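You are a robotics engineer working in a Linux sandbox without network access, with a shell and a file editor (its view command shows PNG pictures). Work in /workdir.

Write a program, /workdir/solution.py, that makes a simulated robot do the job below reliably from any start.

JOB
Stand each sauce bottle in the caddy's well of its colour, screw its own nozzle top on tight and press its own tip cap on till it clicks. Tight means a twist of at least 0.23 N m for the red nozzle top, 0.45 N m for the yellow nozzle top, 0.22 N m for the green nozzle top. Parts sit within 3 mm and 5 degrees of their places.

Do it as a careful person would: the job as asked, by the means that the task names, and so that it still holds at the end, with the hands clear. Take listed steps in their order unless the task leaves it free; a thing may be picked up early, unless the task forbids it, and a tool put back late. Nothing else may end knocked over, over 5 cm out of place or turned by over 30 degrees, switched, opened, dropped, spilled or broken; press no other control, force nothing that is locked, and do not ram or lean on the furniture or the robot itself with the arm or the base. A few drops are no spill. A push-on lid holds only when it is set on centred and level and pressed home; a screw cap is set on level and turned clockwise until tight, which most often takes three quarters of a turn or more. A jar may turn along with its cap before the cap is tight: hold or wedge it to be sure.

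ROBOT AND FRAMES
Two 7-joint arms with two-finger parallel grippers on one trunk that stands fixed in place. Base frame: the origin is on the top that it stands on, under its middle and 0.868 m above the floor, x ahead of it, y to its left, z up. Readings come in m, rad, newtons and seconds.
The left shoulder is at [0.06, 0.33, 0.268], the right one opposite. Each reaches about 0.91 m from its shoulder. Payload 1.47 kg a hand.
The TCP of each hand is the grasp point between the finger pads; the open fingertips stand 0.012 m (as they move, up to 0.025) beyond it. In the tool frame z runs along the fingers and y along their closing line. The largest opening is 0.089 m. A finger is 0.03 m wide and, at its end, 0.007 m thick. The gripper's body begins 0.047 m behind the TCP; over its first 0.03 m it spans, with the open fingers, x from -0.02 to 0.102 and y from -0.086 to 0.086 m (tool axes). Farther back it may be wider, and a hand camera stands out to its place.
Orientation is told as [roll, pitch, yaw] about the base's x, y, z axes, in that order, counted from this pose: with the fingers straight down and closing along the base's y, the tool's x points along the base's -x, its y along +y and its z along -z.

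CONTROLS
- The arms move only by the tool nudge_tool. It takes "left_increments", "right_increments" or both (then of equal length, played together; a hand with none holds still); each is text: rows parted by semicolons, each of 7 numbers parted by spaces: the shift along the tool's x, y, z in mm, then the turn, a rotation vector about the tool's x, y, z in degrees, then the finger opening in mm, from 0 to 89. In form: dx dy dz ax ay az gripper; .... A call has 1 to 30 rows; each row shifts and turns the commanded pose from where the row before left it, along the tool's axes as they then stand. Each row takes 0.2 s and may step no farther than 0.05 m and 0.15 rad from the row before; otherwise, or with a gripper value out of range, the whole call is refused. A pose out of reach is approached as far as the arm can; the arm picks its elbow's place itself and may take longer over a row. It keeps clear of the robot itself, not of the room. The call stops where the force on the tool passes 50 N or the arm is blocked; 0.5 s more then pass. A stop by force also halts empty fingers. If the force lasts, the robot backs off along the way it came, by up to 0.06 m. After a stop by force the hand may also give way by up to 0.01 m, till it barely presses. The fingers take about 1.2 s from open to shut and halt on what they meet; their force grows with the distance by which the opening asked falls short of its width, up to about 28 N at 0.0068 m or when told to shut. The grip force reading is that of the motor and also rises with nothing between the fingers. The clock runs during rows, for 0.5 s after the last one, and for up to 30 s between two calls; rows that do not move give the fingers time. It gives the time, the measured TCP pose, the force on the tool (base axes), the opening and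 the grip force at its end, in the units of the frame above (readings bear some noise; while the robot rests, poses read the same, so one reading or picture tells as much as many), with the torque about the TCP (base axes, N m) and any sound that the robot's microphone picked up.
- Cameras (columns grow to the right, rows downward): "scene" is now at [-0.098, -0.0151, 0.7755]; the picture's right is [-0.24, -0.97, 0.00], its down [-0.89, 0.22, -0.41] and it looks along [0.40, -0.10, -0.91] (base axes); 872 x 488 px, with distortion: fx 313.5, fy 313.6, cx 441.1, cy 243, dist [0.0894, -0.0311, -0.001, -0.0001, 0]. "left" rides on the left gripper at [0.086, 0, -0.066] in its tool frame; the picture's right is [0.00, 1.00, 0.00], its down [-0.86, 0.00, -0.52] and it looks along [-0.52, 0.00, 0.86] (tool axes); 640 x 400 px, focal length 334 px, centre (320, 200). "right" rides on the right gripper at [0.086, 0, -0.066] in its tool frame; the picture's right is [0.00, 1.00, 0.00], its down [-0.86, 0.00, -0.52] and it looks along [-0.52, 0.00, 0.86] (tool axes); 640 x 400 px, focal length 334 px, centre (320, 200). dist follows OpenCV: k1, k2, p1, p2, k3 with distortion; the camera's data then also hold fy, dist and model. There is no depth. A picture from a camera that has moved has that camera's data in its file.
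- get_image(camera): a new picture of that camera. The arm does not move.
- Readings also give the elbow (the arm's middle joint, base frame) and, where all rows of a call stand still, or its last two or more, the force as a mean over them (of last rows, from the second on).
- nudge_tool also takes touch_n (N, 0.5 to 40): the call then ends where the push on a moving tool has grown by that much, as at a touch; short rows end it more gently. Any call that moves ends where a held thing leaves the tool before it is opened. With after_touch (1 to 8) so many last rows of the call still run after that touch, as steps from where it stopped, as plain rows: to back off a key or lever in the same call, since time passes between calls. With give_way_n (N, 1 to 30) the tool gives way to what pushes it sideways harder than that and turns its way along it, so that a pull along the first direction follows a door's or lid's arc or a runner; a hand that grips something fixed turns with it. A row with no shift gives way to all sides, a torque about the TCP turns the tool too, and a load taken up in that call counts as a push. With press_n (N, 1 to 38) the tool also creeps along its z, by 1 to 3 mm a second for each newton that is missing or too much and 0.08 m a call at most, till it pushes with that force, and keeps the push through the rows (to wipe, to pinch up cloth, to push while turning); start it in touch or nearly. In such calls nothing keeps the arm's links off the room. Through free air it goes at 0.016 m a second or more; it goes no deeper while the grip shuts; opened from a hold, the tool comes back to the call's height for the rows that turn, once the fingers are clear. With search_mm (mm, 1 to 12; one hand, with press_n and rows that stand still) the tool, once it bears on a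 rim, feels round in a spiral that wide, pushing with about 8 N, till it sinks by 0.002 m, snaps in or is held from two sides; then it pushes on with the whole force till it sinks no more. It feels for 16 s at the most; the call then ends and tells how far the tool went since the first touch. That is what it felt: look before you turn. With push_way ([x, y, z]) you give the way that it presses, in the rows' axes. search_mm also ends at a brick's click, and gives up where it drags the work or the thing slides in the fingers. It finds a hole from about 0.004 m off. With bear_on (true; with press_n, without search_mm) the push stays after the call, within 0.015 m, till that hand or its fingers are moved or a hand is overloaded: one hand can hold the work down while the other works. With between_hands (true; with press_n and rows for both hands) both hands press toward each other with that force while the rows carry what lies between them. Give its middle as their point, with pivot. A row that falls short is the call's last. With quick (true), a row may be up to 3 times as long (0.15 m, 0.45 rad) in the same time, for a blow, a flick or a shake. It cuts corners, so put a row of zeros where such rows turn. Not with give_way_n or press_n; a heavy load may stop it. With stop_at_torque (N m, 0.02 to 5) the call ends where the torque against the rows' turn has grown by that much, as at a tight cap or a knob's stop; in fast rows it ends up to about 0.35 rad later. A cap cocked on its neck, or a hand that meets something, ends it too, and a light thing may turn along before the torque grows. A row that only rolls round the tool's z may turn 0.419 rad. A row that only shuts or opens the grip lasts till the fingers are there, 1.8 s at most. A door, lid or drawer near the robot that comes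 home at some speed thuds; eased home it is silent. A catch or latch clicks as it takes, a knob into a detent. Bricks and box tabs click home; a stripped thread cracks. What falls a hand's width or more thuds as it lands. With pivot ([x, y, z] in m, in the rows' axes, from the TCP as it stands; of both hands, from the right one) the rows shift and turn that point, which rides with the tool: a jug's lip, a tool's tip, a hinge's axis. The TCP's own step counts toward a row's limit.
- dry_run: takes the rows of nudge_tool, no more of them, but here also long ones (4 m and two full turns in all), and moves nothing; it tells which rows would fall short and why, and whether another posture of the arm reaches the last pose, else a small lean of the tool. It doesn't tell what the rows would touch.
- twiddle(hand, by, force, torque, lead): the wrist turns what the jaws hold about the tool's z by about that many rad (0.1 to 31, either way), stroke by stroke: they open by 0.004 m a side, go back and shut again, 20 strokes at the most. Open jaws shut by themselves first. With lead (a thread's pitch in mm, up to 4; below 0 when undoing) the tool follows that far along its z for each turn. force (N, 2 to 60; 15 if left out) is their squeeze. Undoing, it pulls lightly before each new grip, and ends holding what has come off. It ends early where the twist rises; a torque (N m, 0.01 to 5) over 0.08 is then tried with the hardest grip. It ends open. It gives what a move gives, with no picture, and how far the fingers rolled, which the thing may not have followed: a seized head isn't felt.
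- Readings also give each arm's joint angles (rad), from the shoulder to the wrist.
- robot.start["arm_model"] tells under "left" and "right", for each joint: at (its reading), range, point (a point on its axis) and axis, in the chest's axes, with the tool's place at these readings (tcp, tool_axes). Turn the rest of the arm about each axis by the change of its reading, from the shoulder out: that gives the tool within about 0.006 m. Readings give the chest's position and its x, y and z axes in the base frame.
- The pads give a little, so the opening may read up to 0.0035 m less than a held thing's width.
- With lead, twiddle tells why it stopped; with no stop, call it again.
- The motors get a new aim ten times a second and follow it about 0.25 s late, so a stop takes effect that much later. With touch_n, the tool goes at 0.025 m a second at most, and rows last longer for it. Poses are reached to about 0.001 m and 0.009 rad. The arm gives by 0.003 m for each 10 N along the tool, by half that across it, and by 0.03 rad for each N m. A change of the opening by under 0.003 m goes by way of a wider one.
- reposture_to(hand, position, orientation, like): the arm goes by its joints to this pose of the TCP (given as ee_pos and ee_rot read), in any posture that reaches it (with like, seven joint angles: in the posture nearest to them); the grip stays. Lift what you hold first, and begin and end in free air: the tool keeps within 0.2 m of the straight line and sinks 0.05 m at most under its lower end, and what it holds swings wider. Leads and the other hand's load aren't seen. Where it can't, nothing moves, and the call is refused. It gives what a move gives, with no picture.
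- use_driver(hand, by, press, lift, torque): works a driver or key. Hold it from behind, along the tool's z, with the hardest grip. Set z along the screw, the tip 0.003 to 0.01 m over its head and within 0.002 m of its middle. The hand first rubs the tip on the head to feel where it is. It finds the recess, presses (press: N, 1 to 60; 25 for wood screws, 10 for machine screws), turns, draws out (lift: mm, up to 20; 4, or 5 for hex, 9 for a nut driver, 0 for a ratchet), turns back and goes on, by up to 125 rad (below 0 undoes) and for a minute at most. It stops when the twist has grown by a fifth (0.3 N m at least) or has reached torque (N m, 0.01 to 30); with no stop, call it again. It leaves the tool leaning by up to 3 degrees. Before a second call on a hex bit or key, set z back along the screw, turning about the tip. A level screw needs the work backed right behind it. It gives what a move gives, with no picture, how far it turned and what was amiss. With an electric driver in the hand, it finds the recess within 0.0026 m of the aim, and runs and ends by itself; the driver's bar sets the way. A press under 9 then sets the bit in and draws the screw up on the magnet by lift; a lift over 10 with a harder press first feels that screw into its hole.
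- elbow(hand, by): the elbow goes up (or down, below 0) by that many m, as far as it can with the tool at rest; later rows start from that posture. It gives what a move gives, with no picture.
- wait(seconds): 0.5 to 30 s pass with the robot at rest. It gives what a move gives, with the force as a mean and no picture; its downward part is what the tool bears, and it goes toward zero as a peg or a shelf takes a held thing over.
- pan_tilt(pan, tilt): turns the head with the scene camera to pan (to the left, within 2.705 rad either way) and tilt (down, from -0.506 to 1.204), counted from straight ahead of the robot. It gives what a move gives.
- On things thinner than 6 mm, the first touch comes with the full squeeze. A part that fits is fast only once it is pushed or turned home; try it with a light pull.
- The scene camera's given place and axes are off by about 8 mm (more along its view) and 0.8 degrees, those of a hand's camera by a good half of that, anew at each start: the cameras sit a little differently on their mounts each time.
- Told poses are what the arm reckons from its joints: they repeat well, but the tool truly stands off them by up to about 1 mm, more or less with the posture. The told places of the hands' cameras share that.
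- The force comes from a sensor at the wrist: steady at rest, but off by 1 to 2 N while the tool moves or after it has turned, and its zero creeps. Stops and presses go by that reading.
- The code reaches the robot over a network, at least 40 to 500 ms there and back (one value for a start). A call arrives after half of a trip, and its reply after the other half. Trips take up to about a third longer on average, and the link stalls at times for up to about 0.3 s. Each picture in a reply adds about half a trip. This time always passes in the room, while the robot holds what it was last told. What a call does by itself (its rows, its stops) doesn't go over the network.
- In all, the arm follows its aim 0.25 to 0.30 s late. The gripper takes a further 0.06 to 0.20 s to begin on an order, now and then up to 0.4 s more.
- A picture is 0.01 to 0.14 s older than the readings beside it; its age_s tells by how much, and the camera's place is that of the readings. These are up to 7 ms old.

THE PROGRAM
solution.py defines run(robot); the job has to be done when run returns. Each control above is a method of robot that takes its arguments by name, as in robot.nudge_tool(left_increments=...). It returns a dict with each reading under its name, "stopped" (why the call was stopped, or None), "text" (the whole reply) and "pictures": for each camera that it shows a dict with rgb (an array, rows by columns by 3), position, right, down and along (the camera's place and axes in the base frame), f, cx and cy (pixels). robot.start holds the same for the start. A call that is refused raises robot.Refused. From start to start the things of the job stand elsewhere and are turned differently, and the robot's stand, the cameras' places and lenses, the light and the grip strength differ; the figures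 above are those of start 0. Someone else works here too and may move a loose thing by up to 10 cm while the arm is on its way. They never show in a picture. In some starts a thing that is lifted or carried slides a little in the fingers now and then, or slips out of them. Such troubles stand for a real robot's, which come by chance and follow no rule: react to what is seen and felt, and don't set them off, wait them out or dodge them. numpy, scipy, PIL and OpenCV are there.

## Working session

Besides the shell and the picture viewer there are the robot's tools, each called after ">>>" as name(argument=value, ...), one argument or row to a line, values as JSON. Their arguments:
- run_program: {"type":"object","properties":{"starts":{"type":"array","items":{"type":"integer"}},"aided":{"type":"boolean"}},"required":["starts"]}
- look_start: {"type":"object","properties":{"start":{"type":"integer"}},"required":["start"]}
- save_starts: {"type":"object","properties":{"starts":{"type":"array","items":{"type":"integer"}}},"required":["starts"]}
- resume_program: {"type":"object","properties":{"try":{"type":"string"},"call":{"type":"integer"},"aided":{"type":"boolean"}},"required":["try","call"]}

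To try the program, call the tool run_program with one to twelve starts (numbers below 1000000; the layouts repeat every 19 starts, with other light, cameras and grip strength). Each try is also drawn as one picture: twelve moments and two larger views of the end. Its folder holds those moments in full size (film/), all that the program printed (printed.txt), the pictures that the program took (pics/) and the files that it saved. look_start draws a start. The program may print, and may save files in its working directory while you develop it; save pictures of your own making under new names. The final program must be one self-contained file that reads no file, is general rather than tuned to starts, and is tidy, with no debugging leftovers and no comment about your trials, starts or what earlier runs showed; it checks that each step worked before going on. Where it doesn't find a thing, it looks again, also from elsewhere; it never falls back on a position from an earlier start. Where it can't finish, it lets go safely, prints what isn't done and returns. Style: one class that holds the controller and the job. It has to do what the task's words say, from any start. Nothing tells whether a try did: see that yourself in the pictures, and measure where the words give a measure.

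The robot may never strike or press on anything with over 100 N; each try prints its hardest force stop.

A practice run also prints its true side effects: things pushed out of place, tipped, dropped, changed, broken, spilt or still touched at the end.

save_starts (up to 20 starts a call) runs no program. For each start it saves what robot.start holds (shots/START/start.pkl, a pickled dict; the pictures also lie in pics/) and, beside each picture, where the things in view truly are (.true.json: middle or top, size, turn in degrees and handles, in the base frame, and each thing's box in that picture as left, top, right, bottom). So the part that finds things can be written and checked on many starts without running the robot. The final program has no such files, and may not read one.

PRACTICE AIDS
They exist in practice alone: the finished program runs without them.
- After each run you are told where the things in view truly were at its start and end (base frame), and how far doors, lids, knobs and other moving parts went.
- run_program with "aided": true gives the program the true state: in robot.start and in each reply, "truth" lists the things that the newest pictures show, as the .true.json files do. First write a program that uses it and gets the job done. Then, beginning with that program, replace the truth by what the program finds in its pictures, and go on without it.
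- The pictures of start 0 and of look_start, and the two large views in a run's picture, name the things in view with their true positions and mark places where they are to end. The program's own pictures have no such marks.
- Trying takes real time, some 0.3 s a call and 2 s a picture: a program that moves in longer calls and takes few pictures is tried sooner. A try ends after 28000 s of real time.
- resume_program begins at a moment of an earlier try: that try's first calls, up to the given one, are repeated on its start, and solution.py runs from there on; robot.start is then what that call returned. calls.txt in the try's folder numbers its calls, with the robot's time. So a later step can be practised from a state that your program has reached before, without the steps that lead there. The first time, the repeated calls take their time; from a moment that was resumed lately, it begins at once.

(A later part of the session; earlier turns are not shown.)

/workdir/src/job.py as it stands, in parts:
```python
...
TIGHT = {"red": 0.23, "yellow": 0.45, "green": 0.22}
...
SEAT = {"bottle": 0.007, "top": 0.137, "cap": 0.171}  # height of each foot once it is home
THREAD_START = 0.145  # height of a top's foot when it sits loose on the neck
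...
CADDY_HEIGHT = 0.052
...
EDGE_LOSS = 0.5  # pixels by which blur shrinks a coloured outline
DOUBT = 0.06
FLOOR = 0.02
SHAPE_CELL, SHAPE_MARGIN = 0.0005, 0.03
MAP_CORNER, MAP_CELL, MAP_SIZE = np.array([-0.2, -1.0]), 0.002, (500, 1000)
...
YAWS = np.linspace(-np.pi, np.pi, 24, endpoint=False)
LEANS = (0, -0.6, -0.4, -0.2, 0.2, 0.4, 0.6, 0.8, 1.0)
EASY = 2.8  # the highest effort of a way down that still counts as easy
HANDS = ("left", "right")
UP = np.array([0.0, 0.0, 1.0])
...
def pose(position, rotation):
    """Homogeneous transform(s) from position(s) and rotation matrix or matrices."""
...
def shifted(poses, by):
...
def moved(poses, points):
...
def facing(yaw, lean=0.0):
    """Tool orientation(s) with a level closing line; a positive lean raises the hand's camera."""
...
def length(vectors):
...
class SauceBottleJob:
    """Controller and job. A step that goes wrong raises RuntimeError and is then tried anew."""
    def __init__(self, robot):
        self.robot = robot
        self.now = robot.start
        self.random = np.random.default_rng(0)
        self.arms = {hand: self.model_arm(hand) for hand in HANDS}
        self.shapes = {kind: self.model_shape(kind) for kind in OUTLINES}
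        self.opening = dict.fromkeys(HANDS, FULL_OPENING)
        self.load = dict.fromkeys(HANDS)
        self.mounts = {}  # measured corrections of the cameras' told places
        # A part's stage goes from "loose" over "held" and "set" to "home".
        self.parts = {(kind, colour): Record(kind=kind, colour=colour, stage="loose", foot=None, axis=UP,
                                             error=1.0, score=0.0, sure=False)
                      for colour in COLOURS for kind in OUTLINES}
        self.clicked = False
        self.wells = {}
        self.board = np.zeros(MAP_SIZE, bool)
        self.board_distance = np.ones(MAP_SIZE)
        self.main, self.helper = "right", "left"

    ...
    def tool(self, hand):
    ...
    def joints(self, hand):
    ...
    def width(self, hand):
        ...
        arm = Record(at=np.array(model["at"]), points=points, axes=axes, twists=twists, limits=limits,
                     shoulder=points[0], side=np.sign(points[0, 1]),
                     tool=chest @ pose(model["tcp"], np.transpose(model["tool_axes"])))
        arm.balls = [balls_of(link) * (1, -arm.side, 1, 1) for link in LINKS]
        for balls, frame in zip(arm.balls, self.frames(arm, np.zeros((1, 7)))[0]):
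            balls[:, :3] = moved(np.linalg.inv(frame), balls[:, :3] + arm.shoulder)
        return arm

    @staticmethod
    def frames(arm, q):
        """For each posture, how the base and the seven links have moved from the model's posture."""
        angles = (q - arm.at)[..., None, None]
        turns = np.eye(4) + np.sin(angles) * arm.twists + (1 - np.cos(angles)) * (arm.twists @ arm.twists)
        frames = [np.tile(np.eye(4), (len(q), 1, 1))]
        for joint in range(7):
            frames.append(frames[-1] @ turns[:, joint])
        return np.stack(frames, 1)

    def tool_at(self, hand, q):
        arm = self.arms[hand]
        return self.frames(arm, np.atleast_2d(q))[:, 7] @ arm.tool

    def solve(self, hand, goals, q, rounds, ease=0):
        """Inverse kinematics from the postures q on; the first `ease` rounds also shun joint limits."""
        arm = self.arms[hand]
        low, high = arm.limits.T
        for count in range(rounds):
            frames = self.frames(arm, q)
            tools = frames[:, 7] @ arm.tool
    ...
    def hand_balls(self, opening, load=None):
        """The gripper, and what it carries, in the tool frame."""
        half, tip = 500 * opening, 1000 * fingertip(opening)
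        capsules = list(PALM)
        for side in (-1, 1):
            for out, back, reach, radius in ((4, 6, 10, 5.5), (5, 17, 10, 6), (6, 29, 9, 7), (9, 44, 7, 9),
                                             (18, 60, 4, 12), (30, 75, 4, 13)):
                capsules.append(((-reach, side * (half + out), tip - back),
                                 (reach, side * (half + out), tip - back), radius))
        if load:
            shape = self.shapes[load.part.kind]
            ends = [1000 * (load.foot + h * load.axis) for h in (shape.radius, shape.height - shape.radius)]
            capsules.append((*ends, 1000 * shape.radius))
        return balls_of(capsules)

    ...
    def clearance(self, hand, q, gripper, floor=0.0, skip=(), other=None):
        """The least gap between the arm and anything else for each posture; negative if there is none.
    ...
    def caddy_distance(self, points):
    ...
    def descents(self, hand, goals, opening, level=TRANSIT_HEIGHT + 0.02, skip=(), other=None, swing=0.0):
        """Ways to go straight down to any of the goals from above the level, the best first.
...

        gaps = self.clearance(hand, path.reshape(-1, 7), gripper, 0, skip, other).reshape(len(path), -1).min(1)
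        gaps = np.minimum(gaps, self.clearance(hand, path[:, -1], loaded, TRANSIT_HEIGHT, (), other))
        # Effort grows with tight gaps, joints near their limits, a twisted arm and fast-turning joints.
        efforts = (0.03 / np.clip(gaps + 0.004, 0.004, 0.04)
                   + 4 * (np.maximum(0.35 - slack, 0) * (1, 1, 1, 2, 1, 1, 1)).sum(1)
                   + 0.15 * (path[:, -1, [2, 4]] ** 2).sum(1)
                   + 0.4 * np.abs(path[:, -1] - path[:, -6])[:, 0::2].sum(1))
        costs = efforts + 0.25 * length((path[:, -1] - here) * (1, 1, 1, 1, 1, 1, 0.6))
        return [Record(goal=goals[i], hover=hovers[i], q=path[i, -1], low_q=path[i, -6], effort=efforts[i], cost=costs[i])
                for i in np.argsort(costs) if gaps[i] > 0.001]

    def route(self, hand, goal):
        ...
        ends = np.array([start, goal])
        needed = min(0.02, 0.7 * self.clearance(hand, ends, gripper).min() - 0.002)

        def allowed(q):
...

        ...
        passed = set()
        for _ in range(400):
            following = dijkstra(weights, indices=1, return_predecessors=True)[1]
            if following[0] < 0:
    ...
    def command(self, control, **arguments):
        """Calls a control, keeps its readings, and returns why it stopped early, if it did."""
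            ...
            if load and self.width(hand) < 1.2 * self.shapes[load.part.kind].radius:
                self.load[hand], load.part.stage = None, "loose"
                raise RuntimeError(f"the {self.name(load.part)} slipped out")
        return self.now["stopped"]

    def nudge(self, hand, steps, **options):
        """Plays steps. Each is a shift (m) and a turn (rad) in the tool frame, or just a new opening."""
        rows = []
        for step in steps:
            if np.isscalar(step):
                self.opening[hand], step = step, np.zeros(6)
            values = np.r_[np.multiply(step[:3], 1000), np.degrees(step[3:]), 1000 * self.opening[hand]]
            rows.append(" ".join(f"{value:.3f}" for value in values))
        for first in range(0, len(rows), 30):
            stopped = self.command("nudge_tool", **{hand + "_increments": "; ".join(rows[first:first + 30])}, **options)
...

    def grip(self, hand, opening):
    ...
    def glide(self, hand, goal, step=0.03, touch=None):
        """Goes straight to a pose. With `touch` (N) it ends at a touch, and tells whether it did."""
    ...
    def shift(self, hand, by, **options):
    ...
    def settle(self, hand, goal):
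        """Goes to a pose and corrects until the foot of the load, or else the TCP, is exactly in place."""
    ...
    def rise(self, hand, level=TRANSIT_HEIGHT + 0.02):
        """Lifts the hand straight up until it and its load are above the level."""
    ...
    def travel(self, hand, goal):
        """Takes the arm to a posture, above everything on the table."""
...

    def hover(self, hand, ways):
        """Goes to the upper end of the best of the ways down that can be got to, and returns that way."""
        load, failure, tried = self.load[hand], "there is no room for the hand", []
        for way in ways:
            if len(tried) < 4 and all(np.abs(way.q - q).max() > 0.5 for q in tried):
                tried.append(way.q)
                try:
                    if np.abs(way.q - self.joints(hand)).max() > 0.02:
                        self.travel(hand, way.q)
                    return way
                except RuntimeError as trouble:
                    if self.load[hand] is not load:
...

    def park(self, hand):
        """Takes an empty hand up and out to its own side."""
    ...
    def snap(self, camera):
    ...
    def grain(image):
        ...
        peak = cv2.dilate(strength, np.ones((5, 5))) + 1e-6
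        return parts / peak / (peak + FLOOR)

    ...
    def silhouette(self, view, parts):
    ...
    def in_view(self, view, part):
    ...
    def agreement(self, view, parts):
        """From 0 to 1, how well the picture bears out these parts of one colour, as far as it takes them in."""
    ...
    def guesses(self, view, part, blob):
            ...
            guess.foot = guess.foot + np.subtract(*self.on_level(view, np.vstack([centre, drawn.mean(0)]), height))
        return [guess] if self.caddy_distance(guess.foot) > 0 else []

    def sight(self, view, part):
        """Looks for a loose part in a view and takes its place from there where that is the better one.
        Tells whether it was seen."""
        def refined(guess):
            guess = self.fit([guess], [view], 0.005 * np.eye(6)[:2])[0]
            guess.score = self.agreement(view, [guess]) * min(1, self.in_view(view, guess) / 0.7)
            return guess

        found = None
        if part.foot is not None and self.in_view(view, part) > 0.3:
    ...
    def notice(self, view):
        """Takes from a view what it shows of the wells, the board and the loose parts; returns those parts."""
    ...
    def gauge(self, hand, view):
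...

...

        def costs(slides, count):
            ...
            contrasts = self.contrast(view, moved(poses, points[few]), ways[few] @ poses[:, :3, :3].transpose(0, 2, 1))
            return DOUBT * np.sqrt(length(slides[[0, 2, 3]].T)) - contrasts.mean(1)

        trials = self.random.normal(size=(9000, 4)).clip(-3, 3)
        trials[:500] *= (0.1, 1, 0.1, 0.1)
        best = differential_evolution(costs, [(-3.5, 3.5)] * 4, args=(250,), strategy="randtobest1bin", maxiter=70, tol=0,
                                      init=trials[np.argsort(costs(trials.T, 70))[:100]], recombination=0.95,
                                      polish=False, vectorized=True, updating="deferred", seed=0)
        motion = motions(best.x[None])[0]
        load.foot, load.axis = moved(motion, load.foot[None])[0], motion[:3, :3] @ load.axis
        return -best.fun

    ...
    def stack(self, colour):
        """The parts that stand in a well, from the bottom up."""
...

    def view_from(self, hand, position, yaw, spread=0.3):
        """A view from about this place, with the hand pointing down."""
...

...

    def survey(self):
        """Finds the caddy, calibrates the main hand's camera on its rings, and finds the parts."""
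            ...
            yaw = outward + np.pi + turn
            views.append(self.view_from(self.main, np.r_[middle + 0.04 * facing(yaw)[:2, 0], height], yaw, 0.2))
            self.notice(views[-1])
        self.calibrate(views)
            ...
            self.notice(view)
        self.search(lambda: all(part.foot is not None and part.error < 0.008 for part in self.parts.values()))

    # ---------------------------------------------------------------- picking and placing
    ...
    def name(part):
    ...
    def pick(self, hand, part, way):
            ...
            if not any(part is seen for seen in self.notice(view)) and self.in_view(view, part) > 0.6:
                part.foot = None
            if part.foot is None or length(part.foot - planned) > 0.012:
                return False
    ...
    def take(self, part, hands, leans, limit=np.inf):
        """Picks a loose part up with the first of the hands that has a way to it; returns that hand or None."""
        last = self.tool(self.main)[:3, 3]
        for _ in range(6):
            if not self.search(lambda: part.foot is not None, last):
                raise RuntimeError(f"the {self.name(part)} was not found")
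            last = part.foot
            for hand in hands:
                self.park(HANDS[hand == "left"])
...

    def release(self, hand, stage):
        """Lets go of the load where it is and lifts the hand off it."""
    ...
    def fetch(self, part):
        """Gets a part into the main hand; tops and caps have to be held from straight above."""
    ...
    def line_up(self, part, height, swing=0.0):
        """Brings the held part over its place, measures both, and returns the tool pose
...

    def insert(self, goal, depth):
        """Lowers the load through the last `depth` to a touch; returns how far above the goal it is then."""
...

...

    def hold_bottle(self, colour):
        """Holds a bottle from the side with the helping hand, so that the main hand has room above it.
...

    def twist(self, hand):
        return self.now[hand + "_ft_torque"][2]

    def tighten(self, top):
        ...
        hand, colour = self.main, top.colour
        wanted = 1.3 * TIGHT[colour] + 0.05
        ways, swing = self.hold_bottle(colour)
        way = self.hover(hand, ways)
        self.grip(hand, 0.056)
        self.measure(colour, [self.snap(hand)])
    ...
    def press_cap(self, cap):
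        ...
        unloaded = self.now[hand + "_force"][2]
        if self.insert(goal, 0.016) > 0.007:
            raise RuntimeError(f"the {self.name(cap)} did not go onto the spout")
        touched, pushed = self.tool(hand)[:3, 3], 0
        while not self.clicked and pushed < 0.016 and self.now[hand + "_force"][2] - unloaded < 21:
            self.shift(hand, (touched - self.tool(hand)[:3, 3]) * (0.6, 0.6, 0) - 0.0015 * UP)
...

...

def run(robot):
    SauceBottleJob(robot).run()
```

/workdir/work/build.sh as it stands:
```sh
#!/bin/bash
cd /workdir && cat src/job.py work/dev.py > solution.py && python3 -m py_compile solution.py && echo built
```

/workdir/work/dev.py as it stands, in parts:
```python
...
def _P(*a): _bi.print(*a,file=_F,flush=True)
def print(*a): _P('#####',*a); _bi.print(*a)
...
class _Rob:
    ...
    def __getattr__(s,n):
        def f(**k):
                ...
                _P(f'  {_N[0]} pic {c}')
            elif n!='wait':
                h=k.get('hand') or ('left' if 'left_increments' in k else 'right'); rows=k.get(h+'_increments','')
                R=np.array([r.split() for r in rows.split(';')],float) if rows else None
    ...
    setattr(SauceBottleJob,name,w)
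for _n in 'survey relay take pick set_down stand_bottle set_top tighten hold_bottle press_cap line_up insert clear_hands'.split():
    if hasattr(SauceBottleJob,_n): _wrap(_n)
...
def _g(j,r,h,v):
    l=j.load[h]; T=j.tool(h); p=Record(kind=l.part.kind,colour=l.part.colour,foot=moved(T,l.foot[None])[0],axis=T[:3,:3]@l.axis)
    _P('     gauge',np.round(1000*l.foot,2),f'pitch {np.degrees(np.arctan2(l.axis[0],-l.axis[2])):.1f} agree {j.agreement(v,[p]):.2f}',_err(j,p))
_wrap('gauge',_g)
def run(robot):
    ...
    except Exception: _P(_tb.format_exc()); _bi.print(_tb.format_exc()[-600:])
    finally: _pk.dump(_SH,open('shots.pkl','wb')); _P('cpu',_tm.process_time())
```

```bash
cd /workdir && cp src/job.py work/job_v1.py && python3 - <<'EOF'
import re
p='src/job.py'; s=open(p).read()
def rep(a,b,cnt=1):
    global s
    assert s.count(a)==cnt,(s.count(a),a)
    s=s.replace(a,b)
rep('''DOUBT = 0.06
FLOOR = 0.02
''','''FAINT_EDGE = 0.02  # an edge of this slope counts half as much as a strong one
''')
rep("(peak + FLOOR)","(peak + FAINT_EDGE)")
# gauge
rep('''            return DOUBT * np.sqrt(length(slides[[0, 2, 3]].T)) - contrasts.mean(1)
''','''            doubt = 0.05 * np.sqrt(length(slides[[0, 2]].T)) + 0.06 * np.sqrt(np.abs(slides[3]))
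            return doubt - contrasts.mean(1)
''')
rep('''        trials[:500] *= (0.1, 1, 0.1, 0.1)
''','''        trials[:500] *= (0.1, 1, 0.1, 0.1)
        trials[:3000, 3] *= 0.02
''')
rep('''load.foot, load.axis = moved(motion, load.foot[None])[0], motion''','''load.foot, load.axis = moved(motion, load.foot[None])[0] * (1, 0, 1), motion''')
# route
rep('''        needed = min(0.02, 0.7 * self.clearance(hand, ends, gripper).min() - 0.002)
''','''        at_ends = self.clearance(hand, ends, gripper).min()
        needed = min(0.02, at_ends - 0.3 * abs(at_ends) - 0.002)
''')
rep('''            if load:
                heights = self''','''            if load and load.part.kind == "bottle":
                heights = self''')
rep("for _ in range(400):\n            following","for _ in range(160):\n            following")
rep('''        costs = efforts + 0.25 * length((path[:, -1] - here) * (1, 1, 1, 1, 1, 1, 0.6))
        return [Record(goal=goals[i], hover=hovers[i], q=path[i, -1], low_q=path[i, -6], effort=efforts[i], cost=costs[i])
                for i in np.argsort(costs) if gaps[i] > 0.001]
''','''        costs = efforts + (0.3 if self.load[hand] else 0.12) * length((path[:, -1] - here) * (1, 1, 1, 1, 1, 1, 0.6))
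        return [Record(goal=goals[i], hover=hovers[i], q=path[i, -1], low_q=path[i, -6], opening=opening, swing=swing,
                       effort=efforts[i], cost=costs[i]) for i in np.argsort(costs) if gaps[i] > 0.001]
''')
# nudge rows / dry run
rep('''    def nudge(self, hand, steps, **options):
        """Plays steps. Each is a shift (m) and a turn (rad) in the tool frame, or just a new opening."""
        rows = []
        for step in steps:
            if np.isscalar(step):
                self.opening[hand], step = step, np.zeros(6)
            values = np.r_[np.multiply(step[:3], 1000), np.degrees(step[3:]), 1000 * self.opening[hand]]
            rows.append(" ".join(f"{value:.3f}" for value in values))
''','''    @staticmethod
    def row(step, opening):
        values = np.r_[np.multiply(step[:3], 1000), np.degrees(step[3:]), 1000 * opening]
        return " ".join(f"{value:.3f}" for value in values)

    def nudge(self, hand, steps, **options):
        """Plays steps. Each is a shift (m) and a turn (rad) in the tool frame, or just a new opening."""
        rows = []
        for step in steps:
            if np.isscalar(step):
                self.opening[hand], step = step, np.zeros(6)
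            rows.append(self.row(step, self.opening[hand]))
''')
rep('''    def hover(self, hand, ways):
        """Goes to the upper end of the best of the ways down that can be got to, and returns that way."""
        load, failure, tried = self.load[hand], "there is no room for the hand", []
        for way in ways:
            if len(tried) < 4 and all(np.abs(way.q - q).max() > 0.5 for q in tried):
                tried.append(way.q)
                try:
                    if np.abs(way.q - self.joints(hand)).max() > 0.02:
                        self.travel(hand, way.q)
                    return way
''','''    def in_reach(self, hand, way):
        """Asks the robot whether it can follow a way down from where it hovers."""
        here = self.tool(hand)
        steps = [np.r_[(way.goal[:3, 3] - here[:3, 3]) @ here[:3, :3], 0, 0, 0], (0, 0, 0, 0, 0, way.swing)]
        rows = "; ".join(self.row(step, way.opening) for step in steps)
        return "fall short" not in self.robot.dry_run(**{hand + "_increments": rows})["text"]

    def hover(self, hand, ways):
        """Goes to the upper end of the best of the ways down that can be followed, and returns that way."""
        load, failure, tried = self.load[hand], "there is no room for the hand", []
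        for way in ways:
            if len(tried) < 5 and all(np.abs(way.q - q).max() > 0.5 for q in tried):
                tried.append(way.q)
                try:
                    if np.abs(way.q - self.joints(hand)).max() > 0.02:
                        self.travel(hand, way.q)
                    if self.in_reach(hand, way):
                        return way
''')
# guesses must not explain another known part
rep('''        return [guess] if self.caddy_distance(guess.foot) > 0 else []
''','''        return [guess] if self.caddy_distance(guess.foot) > 0 else []

    def mistaken(self, view, guess):
        """Whether a guess lies on a larger part of its colour, of which only a bit may be in sight."""
        larger = [part for part in self.parts.values() if part.colour == guess.colour and part.foot is not None
                  and self.shapes[part.kind].radius > self.shapes[guess.kind].radius]
        drawn = self.silhouette(view, [guess]) > 0
        return (cv2.dilate(self.silhouette(view, larger), np.ones((5, 5)))[drawn] > 0).sum() > 0.8 * drawn.sum()
''')
rep('''            guess.score = self.agreement(view, [guess]) * min(1, self.in_view(view, guess) / 0.7)
            return guess
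''','''            guess.score = self.agreement(view, [guess]) * min(1, self.in_view(view, guess) / 0.7)
            guess.score *= not self.mistaken(view, guess)
            return guess
''')
# looking round
a=s.index('    def view_from(self'); b=s.index('    def survey(self')
s=s[:a]+'''    def view_from(self, hand, goals):
        """A view from the best of these tool poses."""
        self.park(HANDS[hand == "left"])
        self.hover(hand, self.descents(hand, goals, self.width(hand)))
        return self.snap(hand)

    def look_at(self, point):
        """Looks at a place on the table from above, and from another side than the hand is on now."""
        for hand in sorted(HANDS, key=lambda hand: length(self.arms[hand].shoulder - point) - 0.3 * (hand == self.main)):
            rotations = facing(YAWS)
            goals = pose(point * (1, 1, 0) + 0.27 * UP + 0.06 * rotations[:, :, 0], rotations)
            try:
                return self.notice(self.view_from(hand, goals[np.abs(goals - self.tool(hand)).max((1, 2)) > 0.5]))
            except RuntimeError:
                continue
        return []

    def search(self, done, near=None):
        """Looks over the table from one place after another until `done` says so."""
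        for _ in range(0 if near is None else 3):
            if not done():
                self.look_at(near)
        if not done():
            self.notice(self.snap("scene"))
        for turn in (np.pi, np.pi / 2, -np.pi / 2):
            for angle, reach in STATIONS:
                for hand in (self.main, self.helper):
                    if done():
                        return True
                    arm = self.arms[hand]
                    azimuth = angle * arm.side
                    position = arm.shoulder + (reach * np.cos(azimuth), reach * np.sin(azimuth), 0.03)
                    try:
                        self.notice(self.view_from(hand, pose(position, facing(azimuth + turn + 0.3 * FAN))))
                    except RuntimeError:
                        continue
        return done()

'''+s[b:]
rep('''            views.append(self.view_from(self.main, np.r_[middle + 0.04 * facing(yaw)[:2, 0], height], yaw, 0.2))
''','''            position = np.r_[middle + 0.04 * facing(yaw)[:2, 0], height]
            views.append(self.view_from(self.main, pose(position, facing(yaw + 0.2 * FAN))))
''')
rep('''        self.search(lambda: all(part.foot is not None and part.error < 0.008 for part in self.parts.values()))
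''','''        self.search(lambda: all(part.foot is not None for part in self.parts.values()))
        for part in self.parts.values():
            if part.foot is not None and part.error > 0.01:
                self.look_at(part.foot)
''')
rep('''LEANS = (0,''','''FAN = np.linspace(-1, 1, 5)
STATIONS = [(0, 0.33), (-0.8, 0.38), (0.8, 0.38), (-1.3, 0.45), (1.5, 0.42)]  # outward angle and reach of lookouts
LEANS = (0,''')
rep('''        last = self.tool(self.main)[:3, 3]
        for _ in range(6):
            if not self.search(lambda: part.foot is not None, last):
                raise RuntimeError(f"the {self.name(part)} was not found")
            last = part.foot
''','''        for _ in range(6):
            if not self.search(lambda: part.foot is not None, part.lost_at):
                raise RuntimeError(f"the {self.name(part)} was not found")
''')
rep('''                part.foot = None
            if part.foot is None or length''','''                part.foot, part.lost_at = None, part.foot
            if part.foot is None or length''')
rep('''error=1.0, score=0.0, sure=False)''','''error=1.0, score=0.0, sure=False, lost_at=None)''')
rep('''self.load[hand], load.part.stage = None, "loose"
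''','''self.load[hand], load.part.stage, load.part.lost_at = None, "loose", self.tool(hand)[:3, 3]
''')
# tactile insertion
a=s.index('    def insert(self'); b=s.index('    def hold_bottle(self')
s=s[:a]+'''    def contact_side(self, hand):
        """Presses the load lightly on what it has touched; returns the level direction from its axis to that spot."""
        def wrench():
            return np.array([self.now[hand + "_force"], self.now[hand + "_ft_torque"]])

        self.command("wait", seconds=0.5)
        unloaded = wrench()
        self.shift(hand, -0.003 * UP)
        self.command("wait", seconds=0.5)
        force, torque = wrench() - unloaded
        torque -= np.cross(self.tool(hand)[:3, :3] @ self.load[hand].foot, force)
        self.shift(hand, 0.004 * UP)
        return np.cross(UP, torque) / max(length(torque[:2]), 1e-6)

    def insert(self, goal, depth):
        """Lowers the load through the last `depth` to a touch. If it lands on a rim instead, it is tried again
        a little to the side: away from the rim of a well, toward that of a neck or spout. Tells whether it went in."""
        hand = self.main
        aside = -0.002 if self.load[hand].part.kind == "bottle" else 0.0013
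        for headroom in (0.012, 0.005, 0.005, 0.005, 0.005):
            self.settle(hand, shifted(goal, (depth + headroom) * UP))
            self.shift(hand, -(depth + headroom + 0.004) * UP, step=0.002, touch=3)
            if self.tool(hand)[2, 3] - goal[2, 3] < 0.5 * depth:
                return True
            landed = np.r_[self.tool(hand)[:2, 3] - goal[:2, 3], 0]
            goal = shifted(goal, landed + aside * self.contact_side(hand))
        return False

    def stand_bottle(self, bottle):
        self.fetch(bottle)
        if not self.insert(self.line_up(bottle, SEAT["bottle"]), CADDY_HEIGHT - SEAT["bottle"]):
            raise RuntimeError(f"the {self.name(bottle)} did not go into its well")
        self.release(self.main, "home")
        bottle.foot[2] = SEAT["bottle"]

    def set_top(self, top):
        """Sets a top on its bottle's neck and starts the thread."""
        hand = self.main
        self.fetch(top)
        if not self.insert(self.line_up(top, THREAD_START, swing=1.2), 0.007):
            raise RuntimeError(f"the {self.name(top)} did not go onto the neck")
        self.nudge(hand, [(0, 0, 0, 0, 0, 0.12)] * 10, press_n=7, stop_at_torque=0.15)
        self.shift(hand, 0.003 * UP)
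        self.release(hand, "set")

'''+s[b:]
rep('''        if self.insert(goal, 0.016) > 0.007:
            raise RuntimeError(f"the {self.name(cap)} did not go onto the spout")
        touched, pushed = self.tool(hand)[:3, 3], 0
''','''        if not self.insert(goal, 0.016):
            raise RuntimeError(f"the {self.name(cap)} did not go onto the spout")
        touched, unloaded, pushed = self.tool(hand)[:3, 3], self.now[hand + "_force"][2], 0
''')
rep('''        self.clicked = False
        unloaded = self.now[hand + "_force"][2]
''','''        self.clicked = False
''')
# hold_bottle: plan the main hand again once the helper is in place
a=s.index('    def hold_bottle(self'); b=s.index('    def twist(self')
s=s[:a]+'''    def ways_to_turn(self, colour, swing, helper_posture=None):
        """The main hand's ways down to a top that sits on its bottle, with room to turn it."""
        bottle, top = self.stack(colour)
        goals = pose(np.r_[bottle.foot[:2], top.foot[2] + 0.025], facing(YAWS))
        return self.descents(self.main, goals, 0.056, 0.23, [bottle, top], helper_posture, swing + 0.2)

    def hold_bottle(self, colour):
        """Holds a bottle from the side with the helping hand, so that the main hand has room above it.
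        Returns how far the main hand can turn there."""
        helper = self.helper
        bottle, top = self.stack(colour)
        self.rise(self.main, 0.38)
        rotations = facing(*(grid.ravel() for grid in np.meshgrid(np.linspace(-np.pi, np.pi, 36, False), (1.48, 1.42))))
        goals = pose(np.r_[bottle.foot[:2], 0.104] - 0.008 * rotations[:, :, 2], rotations)
        holds = []
        for hold in self.descents(helper, goals, 0.074, 0.2, [bottle, top]):
            if len(holds) < 8 and all(np.abs(hold.low_q - other.low_q).max() > 0.25 for other in holds):
                holds.append(hold)
        for swing in (1.5, 1.05):
            for hold in holds:
                if self.ways_to_turn(colour, swing, hold.low_q):
                    self.grip(helper, 0.074)
                    self.hover(helper, [hold])
                    self.glide(helper, shifted(hold.goal, 0.012 * UP))
                    self.glide(helper, hold.goal, step=0.004, touch=4)
                    self.settle(helper, hold.goal)
                    self.grip(helper, 0)
                    if abs(self.width(helper) - 2 * self.shapes["bottle"].radius + 0.001) > 0.004:
                        raise RuntimeError(f"the {self.name(bottle)} was not gripped")
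                    return swing
        raise RuntimeError(f"there is no room to hold the {self.name(bottle)}")

'''+s[b:]
rep('''        wanted = 1.3 * TIGHT[colour] + 0.05
        ways, swing = self.hold_bottle(colour)
        way = self.hover(hand, ways)
''','''        wanted = 1.4 * TIGHT[colour] + 0.05
        swing = self.hold_bottle(colour)
        way = self.hover(hand, self.ways_to_turn(colour, swing) or self.ways_to_turn(colour, swing - 0.2))
        swing = way.swing - 0.2
''')
open(p,'w').write(s)
EOF
python3 work/t8.py 0 017_start6 018_start0 018_start9; python3 work/t8.py 1 017_start6 018_start0 018_start9
```

```text
('bottle', '017_start6') 5 dfoot/dpitch/err/score mean [-0.19  0.    0.71  0.62 -0.59  0.03  1.06  0.47] sd [0.35 0.   1.01 0.51] max [0.56 0.   1.99 1.2 ] minscore 0.43
('bottle', '018_start0') 7 dfoot/dpitch/err/score mean [-0.5   0.    0.78  1.14  0.63 -0.04  1.08  0.47] sd [1.21 0.   0.62 1.03] max [1.67 0.   2.09 2.63] minscore 0.40
('bottle', '018_start9') 4 dfoot/dpitch/err/score mean [ 0.51  0.   -0.28 -0.    0.01  0.38 -0.12  0.48] sd [0.52 0.   0.4  0.  ] max [1.09 0.   0.96 0.  ] minscore 0.47
('cap', '017_start6') 7 dfoot/dpitch/err/score mean [-0.65  0.    0.77  0.25 -0.04  0.06  1.18  0.44] sd [0.55 0.   0.59 0.6 ] max [1.64 0.   1.4  1.72] minscore 0.40
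('cap', '018_start0') 3 dfoot/dpitch/err/score mean [-0.69  0.    0.89 -0.   -0.86  0.34  1.19  0.42] sd [0.58 0.   0.65 0.  ] max [1.41 0.   1.52 0.  ] minscore 0.39
('cap', '018_start9') 6 dfoot/dpitch/err/score mean [ 0.1   0.    0.02 -0.    0.06  0.08  0.47  0.47] sd [0.39 0.   1.03 0.  ] max [0.97 0.   2.07 0.  ] minscore 0.37
('top', '017_start6') 10 dfoot/dpitch/err/score mean [-0.05  0.    0.24 -0.   -0.18  0.09  0.35  0.41] sd [0.14 0.   0.21 0.  ] max [0.37 0.   0.63 0.  ] minscore 0.37
('top', '018_start0') 25 dfoot/dpitch/err/score mean [ 0.29  0.    0.29  0.   -0.48 -0.14  0.57  0.42] sd [0.43 0.   0.26 0.  ] max [1.46 0.   0.87 0.  ] minscore 0.35
('top', '018_start9') 13 dfoot/dpitch/err/score mean [ 0.2   0.   -0.01 -0.    0.34  0.18  0.22  0.44] sd [0.52 0.   0.42 0.  ] max [1.7  0.   1.24 0.  ] minscore 0.36
0.636695146560669
('bottle', '017_start6') 5 dfoot/dpitch/err/score mean [-0.24  0.    1.56  0.44 -0.89  0.03  1.87  0.48] sd [0.34 0.   1.04 0.75] max [0.57 0.   2.77 1.35] minscore 0.44
('bottle', '018_start0') 7 dfoot/dpitch/err/score mean [-0.68  0.    1.61  0.35 -0.65 -0.04  1.59  0.44] sd [0.95 0.   1.21 1.73] max [1.8  0.   3.28 3.26] minscore 0.38
('bottle', '018_start9') 4 dfoot/dpitch/err/score mean [0.58 0.   0.43 0.33 0.49 0.38 0.65 0.45] sd [0.82 0.   1.51 1.05] max [1.15 0.   2.66 1.96] minscore 0.34
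('cap', '017_start6') 7 dfoot/dpitch/err/score mean [-0.69  0.    1.06 -1.75 -0.42  0.06  1.48  0.4 ] sd [0.56 0.   0.63 2.49] max [1.92 0.   1.74 5.69] minscore 0.35
('cap', '018_start0') 3 dfoot/dpitch/err/score mean [-1.39  0.    1.69 -0.42 -1.66  0.34  1.92  0.38] sd [0.11 0.   0.35 2.98] max [1.53 0.   2.17 4.51] minscore 0.37
('cap', '018_start9') 6 dfoot/dpitch/err/score mean [ 0.62  0.   -0.93  2.54  1.02  0.08 -0.4   0.41] sd [1.14 0.   2.4  7.2 ] max [ 2.74  0.    5.4  16.82] minscore 0.29
('top', '017_start6') 10 dfoot/dpitch/err/score mean [-0.5   0.   -0.1   1.2  -0.11  0.09  0.09  0.33] sd [1.37 0.   1.16 4.32] max [ 4.43  0.    3.02 13.32] minscore 0.18
('top', '018_start0') 25 dfoot/dpitch/err/score mean [ 0.42  0.    0.31 -0.52 -0.56 -0.14  0.64  0.36] sd [0.73 0.   0.81 3.  ] max [2.47 0.   2.29 8.44] minscore 0.28
('top', '018_start9') 13 dfoot/dpitch/err/score mean [ 0.1   0.    0.39 -0.75 -0.09  0.18  0.62  0.37] sd [0.86 0.   1.11 2.02] max [2.15 0.   3.76 6.11] minscore 0.31
0.6006534099578857
```

```bash
cd /workdir && python3 - <<'EOF'
p='work/dev.py'; s=open(p).read()
s=s.replace("            elif n!='wait':\n","            elif n=='dry_run':\n                if 'fall short' in o['text']: _P(f'  {_N[0]} dry_run',o['text'][:250])\n            elif n!='wait' or s.job._feel:\n")
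s=s.replace("h=k.get('hand') or ('left' if","h=k.get('hand') or (n=='wait' and s.job.main) or ('left' if")
s=s.replace("agree {j.agreement(v,[p]):.2f}'","agree {j.agreement(v,[p]):.2f} score {r:.2f}'")
s=s.replace("def run(robot):\n","""SauceBottleJob._feel=False
_cs=SauceBottleJob.contact_side
def _cs2(j,h):
    j._feel=True
    try: r=_cs(j,h)
    finally: j._feel=False
    l=j.load[h]; st=j.stack(l.part.colour); a=_TR.get(j.name(l.part)); b=st and _TR.get(j.name(st[-1]))
    _P('     contact side',r,'true',a and a['centre'],b and b['centre']); return r
SauceBottleJob.contact_side=_cs2
def run(robot):
""")
s=s.replace("line_up insert clear_hands'","line_up insert clear_hands look_at'")
s=s.replace("_P('cpu',_tm.process_time())","_P('cpu',_tm.process_time(),'rss',__import__('resource').getrusage(0).ru_maxrss//1000)")
open(p,'w').write(s)
EOF
work/build.sh; python3 - <<'EOF'
import subprocess,resource
subprocess.run('cd /workdir; python3 work/t8.py 0 018_start9 >/dev/null',shell=True)
print(resource.getrusage(resource.RUSAGE_CHILDREN).ru_maxrss//1000)
EOF
python3 -m pyflakes src/job.py 2>/dev/null; tail -2 runs/018_start9/out.txt | cut -c1-200
```

```text
built
351
##### Not done: green tip cap.
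cpu 421.785350837
```

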